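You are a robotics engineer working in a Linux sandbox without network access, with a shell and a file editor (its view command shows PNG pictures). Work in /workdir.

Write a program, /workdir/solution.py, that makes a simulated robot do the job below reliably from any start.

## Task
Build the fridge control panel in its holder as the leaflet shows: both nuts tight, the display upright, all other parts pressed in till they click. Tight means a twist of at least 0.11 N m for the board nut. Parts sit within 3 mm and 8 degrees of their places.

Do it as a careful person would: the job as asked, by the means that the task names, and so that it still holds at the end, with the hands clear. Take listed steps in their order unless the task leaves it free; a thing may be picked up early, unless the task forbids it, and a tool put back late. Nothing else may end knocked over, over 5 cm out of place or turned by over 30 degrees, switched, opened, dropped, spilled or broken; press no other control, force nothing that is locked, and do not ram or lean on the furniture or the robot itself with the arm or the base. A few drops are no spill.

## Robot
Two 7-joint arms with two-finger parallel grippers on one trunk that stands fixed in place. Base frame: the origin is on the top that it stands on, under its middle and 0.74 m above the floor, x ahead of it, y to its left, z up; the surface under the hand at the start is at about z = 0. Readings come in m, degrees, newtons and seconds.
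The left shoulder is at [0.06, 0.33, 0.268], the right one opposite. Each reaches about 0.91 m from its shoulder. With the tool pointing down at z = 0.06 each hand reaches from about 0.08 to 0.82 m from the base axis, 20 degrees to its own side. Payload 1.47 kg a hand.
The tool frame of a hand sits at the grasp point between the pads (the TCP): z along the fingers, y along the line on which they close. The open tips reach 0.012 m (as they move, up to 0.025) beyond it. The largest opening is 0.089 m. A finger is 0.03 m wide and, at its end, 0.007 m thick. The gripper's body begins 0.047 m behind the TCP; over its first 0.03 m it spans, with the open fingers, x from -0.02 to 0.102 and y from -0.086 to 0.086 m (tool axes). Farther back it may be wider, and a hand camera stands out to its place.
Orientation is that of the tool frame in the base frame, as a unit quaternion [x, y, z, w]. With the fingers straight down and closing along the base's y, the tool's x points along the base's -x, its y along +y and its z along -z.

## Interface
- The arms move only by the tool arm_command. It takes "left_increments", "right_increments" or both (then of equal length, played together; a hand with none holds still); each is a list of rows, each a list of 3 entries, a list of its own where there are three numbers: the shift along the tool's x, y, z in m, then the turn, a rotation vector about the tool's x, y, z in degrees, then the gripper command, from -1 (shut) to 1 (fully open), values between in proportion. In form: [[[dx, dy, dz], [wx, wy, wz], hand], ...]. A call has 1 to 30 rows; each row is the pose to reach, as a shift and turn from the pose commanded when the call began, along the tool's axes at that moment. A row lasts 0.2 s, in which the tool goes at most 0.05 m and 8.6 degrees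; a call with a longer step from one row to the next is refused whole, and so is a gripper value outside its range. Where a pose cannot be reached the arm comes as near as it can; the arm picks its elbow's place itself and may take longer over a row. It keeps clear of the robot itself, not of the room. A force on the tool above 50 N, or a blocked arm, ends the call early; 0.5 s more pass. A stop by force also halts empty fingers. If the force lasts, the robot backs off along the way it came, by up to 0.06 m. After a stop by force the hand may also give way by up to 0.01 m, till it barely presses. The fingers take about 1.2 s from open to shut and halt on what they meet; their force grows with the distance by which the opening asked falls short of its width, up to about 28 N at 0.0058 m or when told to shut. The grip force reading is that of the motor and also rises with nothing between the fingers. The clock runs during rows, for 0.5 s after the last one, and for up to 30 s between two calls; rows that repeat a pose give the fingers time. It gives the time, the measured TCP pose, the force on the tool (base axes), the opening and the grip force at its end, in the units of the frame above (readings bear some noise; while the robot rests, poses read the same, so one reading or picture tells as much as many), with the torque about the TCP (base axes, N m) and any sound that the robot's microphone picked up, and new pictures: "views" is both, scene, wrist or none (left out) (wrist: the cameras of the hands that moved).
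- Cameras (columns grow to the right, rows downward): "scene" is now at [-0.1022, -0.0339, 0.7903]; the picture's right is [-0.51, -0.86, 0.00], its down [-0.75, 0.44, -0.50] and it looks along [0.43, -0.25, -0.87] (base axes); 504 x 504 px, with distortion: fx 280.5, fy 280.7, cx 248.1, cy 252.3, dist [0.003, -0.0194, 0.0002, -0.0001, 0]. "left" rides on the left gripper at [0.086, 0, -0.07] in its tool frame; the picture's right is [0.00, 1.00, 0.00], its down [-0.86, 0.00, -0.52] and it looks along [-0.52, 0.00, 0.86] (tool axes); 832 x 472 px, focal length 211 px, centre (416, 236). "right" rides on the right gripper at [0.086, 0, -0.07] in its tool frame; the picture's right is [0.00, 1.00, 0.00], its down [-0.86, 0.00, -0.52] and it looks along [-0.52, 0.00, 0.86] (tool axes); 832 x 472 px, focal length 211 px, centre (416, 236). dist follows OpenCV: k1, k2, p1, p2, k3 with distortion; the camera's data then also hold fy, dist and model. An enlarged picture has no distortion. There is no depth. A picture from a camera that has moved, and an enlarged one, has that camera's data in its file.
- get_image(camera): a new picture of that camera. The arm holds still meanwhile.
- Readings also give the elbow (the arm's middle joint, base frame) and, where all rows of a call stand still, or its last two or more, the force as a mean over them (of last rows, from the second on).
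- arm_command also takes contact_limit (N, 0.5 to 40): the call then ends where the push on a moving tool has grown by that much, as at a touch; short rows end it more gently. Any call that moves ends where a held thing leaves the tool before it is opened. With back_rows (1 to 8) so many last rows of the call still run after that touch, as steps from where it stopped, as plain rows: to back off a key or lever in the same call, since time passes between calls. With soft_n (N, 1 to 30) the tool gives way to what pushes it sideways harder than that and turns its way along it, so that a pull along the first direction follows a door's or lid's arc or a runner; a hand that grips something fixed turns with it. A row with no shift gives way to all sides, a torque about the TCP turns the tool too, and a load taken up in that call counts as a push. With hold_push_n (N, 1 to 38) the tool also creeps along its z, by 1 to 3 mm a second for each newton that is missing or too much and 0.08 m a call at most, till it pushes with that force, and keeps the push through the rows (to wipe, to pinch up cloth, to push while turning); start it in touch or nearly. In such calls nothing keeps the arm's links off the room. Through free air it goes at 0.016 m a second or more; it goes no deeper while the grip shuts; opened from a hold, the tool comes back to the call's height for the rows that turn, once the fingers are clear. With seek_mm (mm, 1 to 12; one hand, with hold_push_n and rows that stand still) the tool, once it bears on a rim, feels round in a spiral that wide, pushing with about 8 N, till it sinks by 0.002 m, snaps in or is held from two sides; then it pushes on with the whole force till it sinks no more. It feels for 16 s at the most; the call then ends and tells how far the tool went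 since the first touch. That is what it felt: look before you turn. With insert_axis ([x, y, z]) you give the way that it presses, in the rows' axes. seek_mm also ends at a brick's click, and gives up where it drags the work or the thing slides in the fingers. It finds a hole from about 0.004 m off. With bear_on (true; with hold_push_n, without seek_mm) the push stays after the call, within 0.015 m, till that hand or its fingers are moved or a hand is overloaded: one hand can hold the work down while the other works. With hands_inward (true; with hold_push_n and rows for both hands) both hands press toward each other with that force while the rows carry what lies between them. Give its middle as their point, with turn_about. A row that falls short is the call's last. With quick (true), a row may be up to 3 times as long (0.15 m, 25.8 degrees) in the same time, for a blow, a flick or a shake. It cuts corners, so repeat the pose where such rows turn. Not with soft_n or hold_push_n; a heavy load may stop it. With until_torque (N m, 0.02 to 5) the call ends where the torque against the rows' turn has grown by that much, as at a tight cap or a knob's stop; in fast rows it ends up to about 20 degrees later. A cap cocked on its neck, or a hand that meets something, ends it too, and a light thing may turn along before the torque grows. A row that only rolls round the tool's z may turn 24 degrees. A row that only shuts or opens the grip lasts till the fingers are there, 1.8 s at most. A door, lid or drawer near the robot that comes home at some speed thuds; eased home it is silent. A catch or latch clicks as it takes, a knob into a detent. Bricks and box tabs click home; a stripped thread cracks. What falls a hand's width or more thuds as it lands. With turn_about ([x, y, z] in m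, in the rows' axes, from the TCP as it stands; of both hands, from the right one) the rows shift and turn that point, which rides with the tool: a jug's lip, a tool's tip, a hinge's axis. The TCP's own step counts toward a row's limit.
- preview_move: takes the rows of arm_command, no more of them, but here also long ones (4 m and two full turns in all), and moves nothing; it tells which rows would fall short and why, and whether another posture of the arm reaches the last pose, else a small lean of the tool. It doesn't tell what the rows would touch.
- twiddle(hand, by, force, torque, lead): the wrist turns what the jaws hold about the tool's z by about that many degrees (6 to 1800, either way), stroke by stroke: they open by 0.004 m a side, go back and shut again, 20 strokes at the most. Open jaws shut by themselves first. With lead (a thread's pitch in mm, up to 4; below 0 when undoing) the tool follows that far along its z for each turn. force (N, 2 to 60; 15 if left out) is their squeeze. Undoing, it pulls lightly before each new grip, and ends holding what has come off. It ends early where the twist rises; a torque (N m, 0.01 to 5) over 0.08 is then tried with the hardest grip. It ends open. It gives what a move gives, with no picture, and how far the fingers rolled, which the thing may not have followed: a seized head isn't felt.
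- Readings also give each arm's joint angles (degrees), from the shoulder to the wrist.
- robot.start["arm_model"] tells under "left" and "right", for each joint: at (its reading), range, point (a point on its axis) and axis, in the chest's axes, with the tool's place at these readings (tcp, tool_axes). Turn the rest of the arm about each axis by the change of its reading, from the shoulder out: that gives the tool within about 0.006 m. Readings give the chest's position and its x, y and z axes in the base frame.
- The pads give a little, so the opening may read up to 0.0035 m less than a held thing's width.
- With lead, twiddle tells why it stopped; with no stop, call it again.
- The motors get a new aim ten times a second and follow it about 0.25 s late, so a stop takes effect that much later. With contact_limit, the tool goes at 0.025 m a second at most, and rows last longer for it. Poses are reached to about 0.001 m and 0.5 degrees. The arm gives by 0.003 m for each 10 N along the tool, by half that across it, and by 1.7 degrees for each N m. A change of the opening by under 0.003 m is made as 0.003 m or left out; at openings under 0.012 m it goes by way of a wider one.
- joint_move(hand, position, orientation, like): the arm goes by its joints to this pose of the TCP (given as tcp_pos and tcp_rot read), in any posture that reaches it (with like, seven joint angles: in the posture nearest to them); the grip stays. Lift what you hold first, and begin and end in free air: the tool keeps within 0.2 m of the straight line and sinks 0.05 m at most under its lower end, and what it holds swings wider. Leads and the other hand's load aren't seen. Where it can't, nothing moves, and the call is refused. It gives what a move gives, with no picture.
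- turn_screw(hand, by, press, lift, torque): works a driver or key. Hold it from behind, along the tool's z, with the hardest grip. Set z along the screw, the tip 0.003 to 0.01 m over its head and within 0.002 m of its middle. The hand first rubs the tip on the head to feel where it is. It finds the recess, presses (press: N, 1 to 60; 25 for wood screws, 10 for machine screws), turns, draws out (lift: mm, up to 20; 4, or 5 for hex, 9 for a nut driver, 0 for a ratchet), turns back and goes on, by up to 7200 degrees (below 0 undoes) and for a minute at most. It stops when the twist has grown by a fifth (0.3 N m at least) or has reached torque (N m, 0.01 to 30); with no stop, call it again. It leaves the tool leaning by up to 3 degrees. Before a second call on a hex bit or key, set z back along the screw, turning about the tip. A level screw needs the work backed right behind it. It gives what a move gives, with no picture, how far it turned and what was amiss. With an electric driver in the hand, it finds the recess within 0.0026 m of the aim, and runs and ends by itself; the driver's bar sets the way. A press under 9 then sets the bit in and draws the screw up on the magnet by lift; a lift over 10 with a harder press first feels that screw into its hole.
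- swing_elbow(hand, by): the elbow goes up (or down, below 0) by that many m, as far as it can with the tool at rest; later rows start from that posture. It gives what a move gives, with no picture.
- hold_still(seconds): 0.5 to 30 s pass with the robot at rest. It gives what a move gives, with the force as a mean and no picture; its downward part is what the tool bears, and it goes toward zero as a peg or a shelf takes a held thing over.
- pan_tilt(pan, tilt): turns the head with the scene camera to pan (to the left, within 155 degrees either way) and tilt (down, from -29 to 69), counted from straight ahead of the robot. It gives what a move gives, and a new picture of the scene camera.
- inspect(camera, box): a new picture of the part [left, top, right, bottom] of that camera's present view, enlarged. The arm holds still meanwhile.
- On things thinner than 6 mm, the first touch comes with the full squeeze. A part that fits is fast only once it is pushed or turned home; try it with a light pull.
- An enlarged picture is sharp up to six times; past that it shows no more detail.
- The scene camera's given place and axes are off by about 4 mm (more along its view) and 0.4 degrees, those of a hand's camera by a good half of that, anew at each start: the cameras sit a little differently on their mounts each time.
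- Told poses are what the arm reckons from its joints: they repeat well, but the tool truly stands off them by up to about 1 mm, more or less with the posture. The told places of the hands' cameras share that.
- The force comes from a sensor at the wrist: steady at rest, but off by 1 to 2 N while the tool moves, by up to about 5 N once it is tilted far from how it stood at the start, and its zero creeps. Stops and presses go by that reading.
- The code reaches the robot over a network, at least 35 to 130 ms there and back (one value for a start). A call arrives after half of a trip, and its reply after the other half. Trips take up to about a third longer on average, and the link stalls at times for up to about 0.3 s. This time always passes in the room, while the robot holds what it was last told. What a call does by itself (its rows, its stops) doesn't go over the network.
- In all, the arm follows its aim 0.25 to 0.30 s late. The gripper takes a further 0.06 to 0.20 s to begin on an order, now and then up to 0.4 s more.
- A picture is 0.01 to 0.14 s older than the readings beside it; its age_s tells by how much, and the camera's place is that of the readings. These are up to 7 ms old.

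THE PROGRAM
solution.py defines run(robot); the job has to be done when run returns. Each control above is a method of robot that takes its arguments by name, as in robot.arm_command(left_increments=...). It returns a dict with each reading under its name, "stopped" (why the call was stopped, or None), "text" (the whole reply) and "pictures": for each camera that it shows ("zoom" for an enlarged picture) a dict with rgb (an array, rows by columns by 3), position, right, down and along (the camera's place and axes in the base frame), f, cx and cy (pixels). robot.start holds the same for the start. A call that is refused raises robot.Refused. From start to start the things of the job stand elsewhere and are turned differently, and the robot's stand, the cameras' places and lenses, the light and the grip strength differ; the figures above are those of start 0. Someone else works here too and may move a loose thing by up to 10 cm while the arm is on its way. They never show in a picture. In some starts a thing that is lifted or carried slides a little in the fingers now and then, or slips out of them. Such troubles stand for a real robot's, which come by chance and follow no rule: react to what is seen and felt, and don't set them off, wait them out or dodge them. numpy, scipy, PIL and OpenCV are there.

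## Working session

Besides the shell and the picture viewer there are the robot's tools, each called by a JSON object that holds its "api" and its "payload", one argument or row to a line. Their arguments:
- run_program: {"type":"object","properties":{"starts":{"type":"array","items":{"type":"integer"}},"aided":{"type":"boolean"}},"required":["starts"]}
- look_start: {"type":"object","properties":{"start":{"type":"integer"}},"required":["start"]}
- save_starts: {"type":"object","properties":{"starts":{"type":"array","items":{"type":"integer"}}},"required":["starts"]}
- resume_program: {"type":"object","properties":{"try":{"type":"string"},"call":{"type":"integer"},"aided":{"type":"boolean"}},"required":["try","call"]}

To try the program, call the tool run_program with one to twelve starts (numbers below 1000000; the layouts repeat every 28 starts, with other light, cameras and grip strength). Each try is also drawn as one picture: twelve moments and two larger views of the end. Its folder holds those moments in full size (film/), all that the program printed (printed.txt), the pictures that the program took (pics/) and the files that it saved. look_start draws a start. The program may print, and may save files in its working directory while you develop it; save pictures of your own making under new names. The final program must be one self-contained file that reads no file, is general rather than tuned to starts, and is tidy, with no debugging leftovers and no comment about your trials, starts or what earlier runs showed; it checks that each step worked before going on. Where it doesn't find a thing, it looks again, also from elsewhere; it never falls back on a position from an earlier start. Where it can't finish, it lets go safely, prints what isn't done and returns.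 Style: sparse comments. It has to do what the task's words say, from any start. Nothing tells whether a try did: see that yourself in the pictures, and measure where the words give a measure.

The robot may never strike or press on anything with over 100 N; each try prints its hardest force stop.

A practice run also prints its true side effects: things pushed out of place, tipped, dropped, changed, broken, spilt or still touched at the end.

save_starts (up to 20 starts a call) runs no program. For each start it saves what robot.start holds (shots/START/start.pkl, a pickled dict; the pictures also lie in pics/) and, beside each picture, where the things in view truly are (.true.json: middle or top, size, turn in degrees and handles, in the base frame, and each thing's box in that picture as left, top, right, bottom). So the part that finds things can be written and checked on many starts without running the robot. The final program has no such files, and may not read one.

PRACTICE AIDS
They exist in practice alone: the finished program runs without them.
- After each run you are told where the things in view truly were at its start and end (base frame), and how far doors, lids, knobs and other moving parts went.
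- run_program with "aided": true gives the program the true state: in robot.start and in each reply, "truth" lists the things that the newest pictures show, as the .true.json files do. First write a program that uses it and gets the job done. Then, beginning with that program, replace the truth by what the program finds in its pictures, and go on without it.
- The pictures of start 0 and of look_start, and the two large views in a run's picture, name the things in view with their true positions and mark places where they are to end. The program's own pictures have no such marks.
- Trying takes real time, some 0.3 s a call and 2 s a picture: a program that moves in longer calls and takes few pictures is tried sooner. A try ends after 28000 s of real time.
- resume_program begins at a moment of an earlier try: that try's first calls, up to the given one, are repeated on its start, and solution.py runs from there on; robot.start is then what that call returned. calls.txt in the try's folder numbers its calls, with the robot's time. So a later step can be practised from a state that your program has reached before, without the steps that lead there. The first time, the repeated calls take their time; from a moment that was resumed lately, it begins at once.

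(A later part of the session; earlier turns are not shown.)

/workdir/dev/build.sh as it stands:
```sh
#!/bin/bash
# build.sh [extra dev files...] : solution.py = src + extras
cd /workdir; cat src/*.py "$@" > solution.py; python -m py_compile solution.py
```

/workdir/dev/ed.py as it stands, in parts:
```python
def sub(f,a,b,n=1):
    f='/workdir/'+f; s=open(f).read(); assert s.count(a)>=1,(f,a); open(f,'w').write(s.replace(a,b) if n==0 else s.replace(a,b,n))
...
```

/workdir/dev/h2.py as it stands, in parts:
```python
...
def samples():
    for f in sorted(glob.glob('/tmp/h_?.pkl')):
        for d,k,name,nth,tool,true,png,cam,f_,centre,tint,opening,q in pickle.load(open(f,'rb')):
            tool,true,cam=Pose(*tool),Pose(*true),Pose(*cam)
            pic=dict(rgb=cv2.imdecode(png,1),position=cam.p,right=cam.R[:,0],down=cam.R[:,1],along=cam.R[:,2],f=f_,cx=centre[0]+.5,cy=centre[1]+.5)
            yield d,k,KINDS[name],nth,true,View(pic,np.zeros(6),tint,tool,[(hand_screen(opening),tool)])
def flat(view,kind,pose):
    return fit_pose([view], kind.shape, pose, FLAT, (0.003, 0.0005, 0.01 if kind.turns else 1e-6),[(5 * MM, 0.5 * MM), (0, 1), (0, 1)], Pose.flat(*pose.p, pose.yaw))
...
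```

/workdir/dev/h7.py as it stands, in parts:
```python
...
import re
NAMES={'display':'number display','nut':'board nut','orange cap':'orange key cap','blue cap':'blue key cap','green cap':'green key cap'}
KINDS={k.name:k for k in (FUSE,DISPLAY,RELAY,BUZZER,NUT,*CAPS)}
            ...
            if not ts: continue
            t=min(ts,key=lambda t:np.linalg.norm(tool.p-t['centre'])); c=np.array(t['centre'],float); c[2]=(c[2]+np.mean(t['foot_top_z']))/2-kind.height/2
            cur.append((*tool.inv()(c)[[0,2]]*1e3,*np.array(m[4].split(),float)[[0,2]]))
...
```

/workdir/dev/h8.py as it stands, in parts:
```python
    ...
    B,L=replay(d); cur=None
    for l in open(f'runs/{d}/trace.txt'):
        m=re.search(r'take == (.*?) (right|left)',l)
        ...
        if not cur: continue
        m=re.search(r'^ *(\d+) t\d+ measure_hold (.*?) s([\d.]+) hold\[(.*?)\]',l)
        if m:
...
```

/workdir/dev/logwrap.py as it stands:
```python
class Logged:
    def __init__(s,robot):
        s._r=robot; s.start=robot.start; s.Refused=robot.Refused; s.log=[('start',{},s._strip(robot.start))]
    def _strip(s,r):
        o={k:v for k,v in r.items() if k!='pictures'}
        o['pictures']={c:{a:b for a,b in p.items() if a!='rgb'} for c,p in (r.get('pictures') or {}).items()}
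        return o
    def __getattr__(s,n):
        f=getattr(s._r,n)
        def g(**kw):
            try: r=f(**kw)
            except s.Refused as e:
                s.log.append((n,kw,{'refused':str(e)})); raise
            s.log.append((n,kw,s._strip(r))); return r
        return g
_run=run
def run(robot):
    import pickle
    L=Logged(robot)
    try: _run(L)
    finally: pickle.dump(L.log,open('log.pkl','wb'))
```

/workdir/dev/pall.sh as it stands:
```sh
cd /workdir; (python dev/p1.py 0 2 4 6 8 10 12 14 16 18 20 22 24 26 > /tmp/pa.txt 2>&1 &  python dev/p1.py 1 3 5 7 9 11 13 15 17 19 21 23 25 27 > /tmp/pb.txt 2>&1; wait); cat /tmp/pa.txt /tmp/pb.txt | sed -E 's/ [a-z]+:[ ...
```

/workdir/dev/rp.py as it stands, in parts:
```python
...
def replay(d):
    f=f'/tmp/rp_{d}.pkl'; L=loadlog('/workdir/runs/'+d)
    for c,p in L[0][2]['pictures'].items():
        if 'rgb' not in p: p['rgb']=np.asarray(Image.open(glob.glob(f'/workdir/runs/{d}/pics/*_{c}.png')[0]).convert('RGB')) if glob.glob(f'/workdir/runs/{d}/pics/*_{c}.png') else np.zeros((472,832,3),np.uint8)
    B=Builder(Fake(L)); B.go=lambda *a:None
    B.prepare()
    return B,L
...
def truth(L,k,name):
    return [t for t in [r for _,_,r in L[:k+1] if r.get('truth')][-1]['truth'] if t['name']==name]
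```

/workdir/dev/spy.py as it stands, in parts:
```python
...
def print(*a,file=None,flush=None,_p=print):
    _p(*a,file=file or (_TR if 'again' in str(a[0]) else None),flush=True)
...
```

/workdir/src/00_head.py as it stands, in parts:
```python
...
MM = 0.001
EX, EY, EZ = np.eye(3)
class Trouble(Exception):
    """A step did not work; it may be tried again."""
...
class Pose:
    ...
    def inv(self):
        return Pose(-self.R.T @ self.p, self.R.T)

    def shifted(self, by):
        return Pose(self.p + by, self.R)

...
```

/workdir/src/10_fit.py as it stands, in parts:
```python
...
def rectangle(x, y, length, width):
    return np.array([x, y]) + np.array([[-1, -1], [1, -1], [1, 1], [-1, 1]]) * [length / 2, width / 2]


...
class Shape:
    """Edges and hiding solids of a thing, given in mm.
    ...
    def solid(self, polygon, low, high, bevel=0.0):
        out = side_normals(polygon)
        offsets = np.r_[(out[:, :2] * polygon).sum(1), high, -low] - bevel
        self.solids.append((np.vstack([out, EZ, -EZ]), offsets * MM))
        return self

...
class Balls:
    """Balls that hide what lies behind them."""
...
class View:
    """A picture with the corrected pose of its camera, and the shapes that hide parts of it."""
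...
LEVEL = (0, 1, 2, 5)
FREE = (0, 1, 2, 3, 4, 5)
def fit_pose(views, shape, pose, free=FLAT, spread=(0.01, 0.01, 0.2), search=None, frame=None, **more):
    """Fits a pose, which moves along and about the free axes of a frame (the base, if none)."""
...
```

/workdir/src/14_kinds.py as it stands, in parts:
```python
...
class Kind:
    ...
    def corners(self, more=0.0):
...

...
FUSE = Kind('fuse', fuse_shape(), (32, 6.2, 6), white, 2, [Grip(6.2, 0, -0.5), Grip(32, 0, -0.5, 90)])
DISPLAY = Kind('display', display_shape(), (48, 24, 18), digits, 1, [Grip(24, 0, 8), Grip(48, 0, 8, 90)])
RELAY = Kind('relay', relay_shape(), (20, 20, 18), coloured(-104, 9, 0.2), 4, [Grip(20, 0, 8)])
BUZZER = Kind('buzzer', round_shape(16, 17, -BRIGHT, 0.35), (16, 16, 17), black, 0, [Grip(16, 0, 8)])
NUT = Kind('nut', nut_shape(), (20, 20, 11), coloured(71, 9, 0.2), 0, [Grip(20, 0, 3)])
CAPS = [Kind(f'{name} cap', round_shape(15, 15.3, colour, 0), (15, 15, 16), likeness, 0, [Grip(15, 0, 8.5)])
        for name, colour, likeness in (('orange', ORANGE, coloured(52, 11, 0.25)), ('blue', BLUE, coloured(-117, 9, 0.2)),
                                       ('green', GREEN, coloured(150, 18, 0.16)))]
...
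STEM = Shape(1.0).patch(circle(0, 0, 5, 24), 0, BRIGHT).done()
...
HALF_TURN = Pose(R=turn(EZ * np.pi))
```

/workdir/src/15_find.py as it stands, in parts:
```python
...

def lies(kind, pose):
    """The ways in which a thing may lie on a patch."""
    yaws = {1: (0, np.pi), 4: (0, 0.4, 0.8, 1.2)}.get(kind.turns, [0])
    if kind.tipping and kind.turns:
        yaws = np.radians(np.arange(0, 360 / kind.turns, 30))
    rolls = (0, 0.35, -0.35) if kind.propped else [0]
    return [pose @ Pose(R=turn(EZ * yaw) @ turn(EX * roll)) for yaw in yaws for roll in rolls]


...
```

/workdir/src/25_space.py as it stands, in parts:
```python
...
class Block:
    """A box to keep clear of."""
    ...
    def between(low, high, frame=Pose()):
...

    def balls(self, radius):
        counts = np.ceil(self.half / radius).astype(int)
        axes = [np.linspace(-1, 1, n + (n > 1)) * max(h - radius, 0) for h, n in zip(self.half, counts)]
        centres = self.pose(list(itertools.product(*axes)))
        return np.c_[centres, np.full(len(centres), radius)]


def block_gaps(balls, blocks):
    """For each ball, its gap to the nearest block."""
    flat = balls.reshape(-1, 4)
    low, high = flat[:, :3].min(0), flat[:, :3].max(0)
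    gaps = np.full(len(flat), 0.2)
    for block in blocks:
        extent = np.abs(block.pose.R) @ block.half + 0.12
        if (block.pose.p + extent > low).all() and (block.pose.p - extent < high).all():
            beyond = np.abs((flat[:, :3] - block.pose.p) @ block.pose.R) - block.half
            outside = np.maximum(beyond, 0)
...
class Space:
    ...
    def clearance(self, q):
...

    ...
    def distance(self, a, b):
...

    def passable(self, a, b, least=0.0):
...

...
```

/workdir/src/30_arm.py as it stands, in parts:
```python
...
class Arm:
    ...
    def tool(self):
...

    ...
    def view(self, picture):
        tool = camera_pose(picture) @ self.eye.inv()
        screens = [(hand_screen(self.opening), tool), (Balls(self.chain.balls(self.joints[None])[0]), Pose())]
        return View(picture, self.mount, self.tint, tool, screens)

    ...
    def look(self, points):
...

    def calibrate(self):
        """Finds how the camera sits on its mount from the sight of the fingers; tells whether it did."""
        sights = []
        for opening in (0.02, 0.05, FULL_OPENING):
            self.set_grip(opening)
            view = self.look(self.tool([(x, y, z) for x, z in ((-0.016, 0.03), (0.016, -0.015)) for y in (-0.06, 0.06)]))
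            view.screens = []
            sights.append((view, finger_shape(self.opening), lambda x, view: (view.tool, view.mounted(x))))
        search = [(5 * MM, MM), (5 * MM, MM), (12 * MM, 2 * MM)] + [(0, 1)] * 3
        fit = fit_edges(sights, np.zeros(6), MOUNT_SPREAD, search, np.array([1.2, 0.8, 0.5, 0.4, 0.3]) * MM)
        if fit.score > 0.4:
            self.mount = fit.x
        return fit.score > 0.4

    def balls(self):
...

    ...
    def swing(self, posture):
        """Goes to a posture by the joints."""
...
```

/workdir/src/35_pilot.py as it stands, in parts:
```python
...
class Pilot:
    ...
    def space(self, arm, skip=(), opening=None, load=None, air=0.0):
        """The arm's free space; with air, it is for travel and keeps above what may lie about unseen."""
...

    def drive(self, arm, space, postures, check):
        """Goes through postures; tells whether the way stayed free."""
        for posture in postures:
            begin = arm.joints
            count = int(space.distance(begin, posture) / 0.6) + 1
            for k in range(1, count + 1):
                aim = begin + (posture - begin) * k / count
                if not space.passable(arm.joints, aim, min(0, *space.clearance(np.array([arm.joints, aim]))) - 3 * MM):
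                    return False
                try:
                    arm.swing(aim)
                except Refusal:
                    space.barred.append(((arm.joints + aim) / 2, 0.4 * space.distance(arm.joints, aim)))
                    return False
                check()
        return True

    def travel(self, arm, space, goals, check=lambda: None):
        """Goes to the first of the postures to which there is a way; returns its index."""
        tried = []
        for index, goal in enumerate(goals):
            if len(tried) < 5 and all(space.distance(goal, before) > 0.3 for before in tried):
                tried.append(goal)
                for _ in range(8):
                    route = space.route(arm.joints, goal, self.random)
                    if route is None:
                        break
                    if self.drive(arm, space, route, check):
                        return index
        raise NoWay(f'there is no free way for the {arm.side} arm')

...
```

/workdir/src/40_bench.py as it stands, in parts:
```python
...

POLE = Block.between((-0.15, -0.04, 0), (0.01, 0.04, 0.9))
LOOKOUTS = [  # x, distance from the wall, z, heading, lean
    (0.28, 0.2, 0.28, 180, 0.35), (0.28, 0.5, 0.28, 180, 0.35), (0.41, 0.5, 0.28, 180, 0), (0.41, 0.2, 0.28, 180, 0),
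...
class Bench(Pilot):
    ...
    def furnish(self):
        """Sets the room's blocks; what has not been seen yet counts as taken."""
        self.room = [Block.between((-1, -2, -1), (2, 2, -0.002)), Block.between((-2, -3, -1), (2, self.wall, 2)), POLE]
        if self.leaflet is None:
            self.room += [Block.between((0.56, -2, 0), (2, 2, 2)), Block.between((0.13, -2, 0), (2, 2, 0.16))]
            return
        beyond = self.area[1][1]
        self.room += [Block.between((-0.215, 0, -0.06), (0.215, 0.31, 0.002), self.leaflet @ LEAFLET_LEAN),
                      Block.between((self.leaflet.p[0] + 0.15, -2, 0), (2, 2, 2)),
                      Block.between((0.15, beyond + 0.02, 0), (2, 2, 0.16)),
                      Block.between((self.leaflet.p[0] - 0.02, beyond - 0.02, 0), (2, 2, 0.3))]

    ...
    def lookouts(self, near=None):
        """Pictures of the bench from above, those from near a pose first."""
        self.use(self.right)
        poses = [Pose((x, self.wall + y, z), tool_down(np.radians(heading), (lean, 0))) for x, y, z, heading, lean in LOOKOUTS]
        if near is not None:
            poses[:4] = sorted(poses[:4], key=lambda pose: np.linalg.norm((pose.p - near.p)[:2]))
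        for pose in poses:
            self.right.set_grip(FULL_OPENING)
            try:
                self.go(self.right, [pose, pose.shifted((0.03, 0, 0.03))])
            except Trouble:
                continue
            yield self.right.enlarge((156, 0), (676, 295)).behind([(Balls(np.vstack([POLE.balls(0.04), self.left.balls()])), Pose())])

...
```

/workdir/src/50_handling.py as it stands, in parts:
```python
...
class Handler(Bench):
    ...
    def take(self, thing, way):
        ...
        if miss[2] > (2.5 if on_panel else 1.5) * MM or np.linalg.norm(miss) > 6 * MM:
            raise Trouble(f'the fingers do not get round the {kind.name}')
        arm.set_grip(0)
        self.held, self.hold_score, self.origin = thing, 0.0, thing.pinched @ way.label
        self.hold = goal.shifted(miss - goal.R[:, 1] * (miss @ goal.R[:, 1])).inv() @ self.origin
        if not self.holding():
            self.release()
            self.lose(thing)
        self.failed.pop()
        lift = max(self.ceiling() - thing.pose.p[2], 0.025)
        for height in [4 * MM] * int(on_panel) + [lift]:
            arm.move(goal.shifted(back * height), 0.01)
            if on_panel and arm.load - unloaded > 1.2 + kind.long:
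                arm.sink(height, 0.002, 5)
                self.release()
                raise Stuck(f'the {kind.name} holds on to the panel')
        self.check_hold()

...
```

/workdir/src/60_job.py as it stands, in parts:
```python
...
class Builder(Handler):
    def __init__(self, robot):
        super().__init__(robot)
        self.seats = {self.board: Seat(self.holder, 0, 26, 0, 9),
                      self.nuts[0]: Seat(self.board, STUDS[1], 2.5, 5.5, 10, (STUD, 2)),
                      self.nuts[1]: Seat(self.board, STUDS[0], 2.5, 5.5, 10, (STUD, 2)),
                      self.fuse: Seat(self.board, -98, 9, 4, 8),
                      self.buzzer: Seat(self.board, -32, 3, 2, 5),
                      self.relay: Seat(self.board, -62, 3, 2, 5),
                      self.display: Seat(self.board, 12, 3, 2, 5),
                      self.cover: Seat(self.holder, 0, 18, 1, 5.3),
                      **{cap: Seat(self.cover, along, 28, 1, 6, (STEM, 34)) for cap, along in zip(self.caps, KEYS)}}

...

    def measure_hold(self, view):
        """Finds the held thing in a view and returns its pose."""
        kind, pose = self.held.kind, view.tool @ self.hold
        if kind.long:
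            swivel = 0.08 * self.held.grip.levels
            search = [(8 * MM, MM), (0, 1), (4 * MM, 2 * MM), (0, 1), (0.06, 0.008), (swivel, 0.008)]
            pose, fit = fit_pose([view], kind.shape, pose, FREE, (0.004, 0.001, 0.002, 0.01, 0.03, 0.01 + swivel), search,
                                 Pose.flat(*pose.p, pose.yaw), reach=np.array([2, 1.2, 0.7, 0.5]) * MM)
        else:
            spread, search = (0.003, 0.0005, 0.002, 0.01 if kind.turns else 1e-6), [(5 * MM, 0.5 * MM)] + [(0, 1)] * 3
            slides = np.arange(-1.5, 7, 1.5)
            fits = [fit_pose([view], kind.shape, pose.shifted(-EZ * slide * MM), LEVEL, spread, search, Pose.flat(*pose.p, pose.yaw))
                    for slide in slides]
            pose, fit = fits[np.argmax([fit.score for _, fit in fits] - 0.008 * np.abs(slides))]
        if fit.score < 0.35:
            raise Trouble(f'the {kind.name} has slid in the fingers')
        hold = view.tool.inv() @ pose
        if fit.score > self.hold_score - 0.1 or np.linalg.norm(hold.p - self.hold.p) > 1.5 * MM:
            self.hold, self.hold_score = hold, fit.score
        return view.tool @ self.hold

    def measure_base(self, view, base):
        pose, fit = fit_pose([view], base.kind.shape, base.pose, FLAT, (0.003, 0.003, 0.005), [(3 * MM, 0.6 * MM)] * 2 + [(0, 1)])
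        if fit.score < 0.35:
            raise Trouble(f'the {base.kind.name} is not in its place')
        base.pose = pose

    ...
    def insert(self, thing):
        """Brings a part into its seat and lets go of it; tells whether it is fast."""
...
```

```bash
cd /workdir && python - <<'E'
import sys; sys.path.insert(0,'dev')
from ed import *
sub('src/25_space.py','''        return np.c_[centres, np.full(len(centres), radius)]

''','''        return np.c_[centres, np.full(len(centres), radius)]

    def screen(self):
        length, width, height = self.half / MM
        return Shape().solid(rectangle(0, 0, 2 * length, 2 * width), -height, height), self.pose


STAND = [  # the camera's pole, its foot and the plate that juts out from it
    Block.between((-0.15, -0.04, 0), (0.01, 0.04, 0.9)), Block.between((-0.05, -0.045, 0), (0.043, 0.045, 0.085)),
    Block.between((0, -0.027, 0.085), (0.075, 0.027, 0.11))]

''')
sub('src/40_bench.py','''POLE = Block.between((-0.15, -0.04, 0), (0.01, 0.04, 0.9))
''','')
sub('src/40_bench.py','(2, self.wall, 2)), POLE]','(2, self.wall, 2)), *STAND]')
sub('src/40_bench.py','Balls(np.vstack([POLE.balls(0.04), self.left.balls()]))','Balls(self.left.balls())')
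sub('src/30_arm.py','''        return View(picture, self.mount, self.tint, tool, screens)''','''        return View(picture, self.mount, self.tint, tool, screens + [block.screen() for block in STAND])''')
sub('src/40_bench.py','''            if fit.score > 0.4:
                thing.pose = pose
                return
''','''            if fit.score > 0.4 or not thing.strayed:
                thing.pose = pose
                return
''')
between('src/35_pilot.py','    def drive(','    def travel(','''    def drive(self, arm, space, postures, check, stride=0.6):
        """Goes through postures, in short strides where the robot refuses a long one; tells whether the way stayed free."""
        for posture in postures:
            begin = arm.joints
            count = int(space.distance(begin, posture) / stride) + 1
            for k in range(1, count + 1):
                aim = begin + (posture - begin) * k / count
                if not space.passable(arm.joints, aim, min(0, *space.clearance(np.array([arm.joints, aim]))) - 3 * MM):
                    return False
                try:
                    arm.swing(aim)
                except Refusal:
                    if stride < 0.2 or not self.drive(arm, space, [aim], check, 0.13):
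                        space.barred.append(((arm.joints + aim) / 2, 0.4 * space.distance(arm.joints, aim)))
                        return False
                check()
        return True

''')
sub('src/60_job.py','(STEM, 34)','(STEM, 33)')
between('src/60_job.py','    def measure_hold(','    def measure_base(','''    def measure_hold(self, view):
        """Finds the held thing in a view and returns its pose; a small one can only have slid down since it was gripped."""
        kind, pose = self.held.kind, view.tool @ self.hold
        if kind.long:
            swivel = 0.08 * self.held.grip.levels
            search = [(8 * MM, MM), (0, 1), (4 * MM, 2 * MM), (0, 1), (0.06, 0.008), (swivel, 0.008)]
            pose, fit = fit_pose([view], kind.shape, pose, FREE, (0.004, 0.001, 0.002, 0.01, 0.03, 0.01 + swivel), search,
                                 Pose.flat(*pose.p, pose.yaw), reach=np.array([2, 1.2, 0.7, 0.5]) * MM)
        else:
            pose, fit = fit_between_pads(view, kind, pose, 0.3 * MM, 4 * MM)
        if fit.score < 0.35:
            raise Trouble(f'the {kind.name} has slid in the fingers')
        hold = view.tool.inv() @ pose
        if kind.long and fit.score > self.hold_score - 0.1 or np.linalg.norm(hold.p - self.hold.p) > 1.5 * MM:
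            self.hold, self.hold_score = hold, fit.score
        return view.tool @ self.hold

''')
sub('src/15_find.py','''def lies(kind, pose):''','''def fit_between_pads(view, kind, pose, along, down):
    """Fits a small thing in the grip, which may be off by so much along the pads and in height."""
    search = [(1.5 * along, 0.5 * MM), (0, 1), (1.5 * down, 0.5 * MM), (0, 1)]
    return fit_pose([view], kind.shape, pose, LEVEL, (along, 0.5 * MM, down, 0.01 if kind.turns else 1e-6), search,
                    Pose.flat(*pose.p, pose.yaw))


def lies(kind, pose):''')
sub('src/50_handling.py','''        self.failed.pop()
''','''        self.failed.pop()
        if not (kind.long or kind.tipping or thing.grip.heading):
            view = arm.look(self.origin(kind.corners(0.015)))
            pose, fit = fit_between_pads(view, kind, view.tool @ self.hold, 2.5 * MM, 0.1 * MM)
            if fit.score > 0.5:
                self.hold = view.tool.inv() @ pose
''')
E
sed -n '/^def fit_edges/,/sightings, hits = /p' src/10_fit.py | grep -n linspace
cat > dev/h9.py <<'E'
# collect held views from runs of the 031 format
from rp import *
import re
NAMES={'display':'number display','nut':'board nut','orange cap':'orange key cap','blue cap':'blue key cap','green cap':'green key cap'}
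KINDS={k.name:k for k in (FUSE,DISPLAY,RELAY,BUZZER,NUT,*CAPS)}
out=[]
for d in sys.argv[2:]:
    B,L=replay(d); n=0
    for l in open(f'runs/{d}/trace.txt'):
        if 'take ==' in l: n=0
        m=re.search(r'^ *(\d+) t\d+ measure_hold (.*?) s([\d.]+) hold\[(.*?)\]',l)
        if not m or m[2] not in KINDS: continue
        n+=1; name=m[2]
        if n>3: continue
        k=int(m[1]); kind=KINDS[name]; v=view(B,L,k); ts=truth(L,k,NAMES.get(name,name))
        if not ts: continue
        t=min(ts,key=lambda t:np.linalg.norm(v.tool.p-t['centre']))
        if np.linalg.norm(v.tool.p-t['centre'])>.05: continue
        c=np.array(t['centre'],float); c[2]=(c[2]+np.mean(t['foot_top_z']))/2
        loc=v.tool.inv()(c); loc[1]=0; c=v.tool(loc)
        true=Pose.flat(*c[:2],c[2]-kind.height/2,v.tool.yaw)
        out.append((d,k,name,n,v.tool,true,v.rgb,v.camera,v.f,v.centre,B.right.tint,B.right.opening,B.right.joints))
pickle.dump([(a,b,c,d,(e.p,e.R),(f.p,f.R),cv2.imencode('.png',g)[1],(h.p,h.R),*r) for a,b,c,d,e,f,g,h,*r in out],open(sys.argv[1],'wb')); print(len(out))
E
rm -f /tmp/h_?.pkl; (python dev/h9.py /tmp/h_0.pkl 031_start{101,108,110,117,122,123} & python dev/h9.py /tmp/h_1.pkl 031_start{127,134,135,87,91,98}; wait) 2>&1 | tail
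```

```text
14:        axes = [np.linspace(-span, span, 2 * int(round(span / step)) + 1) for span, step in search]
134
137
```

```bash
cd /workdir && cat > dev/h10.py <<'E'
from h2 import *
res={}; hold=None
for i,(d,k,kind,nth,true,view) in enumerate(samples()):
    F=Pose.flat(0,0,0,view.tool.yaw).R
    if nth==1:
        if kind is DISPLAY: true=max((true,true@HALF_TURN),key=lambda t:flat(view,kind,t)[1].score)
        p,f=fit_between_pads(view,kind,true.shifted(F@[1.5*MM*(-1)**i,0,0]),2.5*MM,.1*MM); hold=view.tool.inv()@p; e0=((p.p-true.p)@F*1e3)[0]; s0=f.score
    row=[e0,s0]
    for dz in (0,3.3):
        g=view.tool@hold; p,f=fit_between_pads(view,kind,g.shifted(EZ*dz*MM),.3*MM,4*MM); e=(p.p-g.p)@F*1e3; row+=[e[0],e[2]]
    res.setdefault(kind.name,[]).append(row+[f.score])
    if max(abs(row[3]),abs(row[5]))>1.2: print(d,k,kind.name,nth,np.round(row,2),round(f.score,2))
for key,r in res.items():
    r=np.array(r); print(key,len(r),r.mean(0).round(2),r.std(0).round(2),'min',r[:,1].min().round(2),r[:,-1].min().round(2))
E
python dev/h10.py
```

```text
nut 51 [ 0.71  0.94 -0.08 -0.09 -0.07 -0.07  0.94] [0.5  0.03 0.08 0.14 0.08 0.14 0.02] min 0.88 0.88
fuse 24 [ 0.71  0.97  0.   -0.04  0.02  0.03  0.96] [0.49 0.01 0.05 0.14 0.05 0.14 0.02] min 0.95 0.87
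buzzer 27 [0.43 0.94 0.01 0.01 0.02 0.03 0.79] [0.56 0.04 0.05 0.07 0.05 0.07 0.14] min 0.87 0.59
relay 26 [ 0.25  0.8   0.02 -0.03  0.04 -0.01  0.79] [0.76 0.04 0.13 0.21 0.13 0.21 0.07] min 0.69 0.61
display 24 [ 0.25  0.9  -0.04 -0.13 -0.03 -0.11  0.91] [0.56 0.05 0.19 0.35 0.19 0.35 0.05] min 0.82 0.76
orange cap 32 [ 0.39  0.85  0.01 -0.01  0.03  0.02  0.89] [0.43 0.1  0.07 0.08 0.07 0.08 0.07] min 0.62 0.63
blue cap 45 [ 0.29  0.89 -0.02 -0.12 -0.   -0.08  0.85] [0.47 0.03 0.08 0.15 0.08 0.15 0.06] min 0.85 0.71
green cap 42 [ 0.4   0.67 -0.   -0.07  0.02 -0.04  0.68] [0.51 0.08 0.06 0.09 0.06 0.09 0.08] min 0.55 0.56
```

```bash
cd /workdir && cp /tmp/pa.txt /tmp/pa0.txt; cp /tmp/pb.txt /tmp/pb0.txt; timeout 570 bash dev/pall.sh > /dev/null; f(){ cat "$@" | sed -E 's/^([0-9]+) [0-9]+/\1/; s/ [a-z]+:[0-9]+\+[0-9]+//g; s/:[0-9]+\+[0-9]+//g' | grep -v " no "; }; diff <(f /tmp/pa0.txt /tmp/pb0.txt) <(f /tmp/pa.txt /tmp/pb.txt)
```

```text
15c15
< 1 buzzS(0,11)G0,0,13n oranS(25,0)G0,0,13n
---
> 1 boarS(25,0)G78,0,13 buzzS(0,11)G0,0,13n oranS(25,0)G0,0,13n
26c26
< 23 oranS(25,0)G0,0,13n blueS(25,0)G0,0,13nfF greeS(-20,0)G0,0,13nfF
---
> 23 nutS(25,0)G0,0,13n oranS(25,0)G0,0,13n blueS(25,0)G0,0,13nfF greeS(-20,0)G0,0,13nfF
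```

```bash
cd /workdir && python dev/smoke.py 20 2>&1 | tail -5 && bash dev/build.sh dev/spy.py dev/logwrap.py
```

```text
20 no green cap
20 done 44
```

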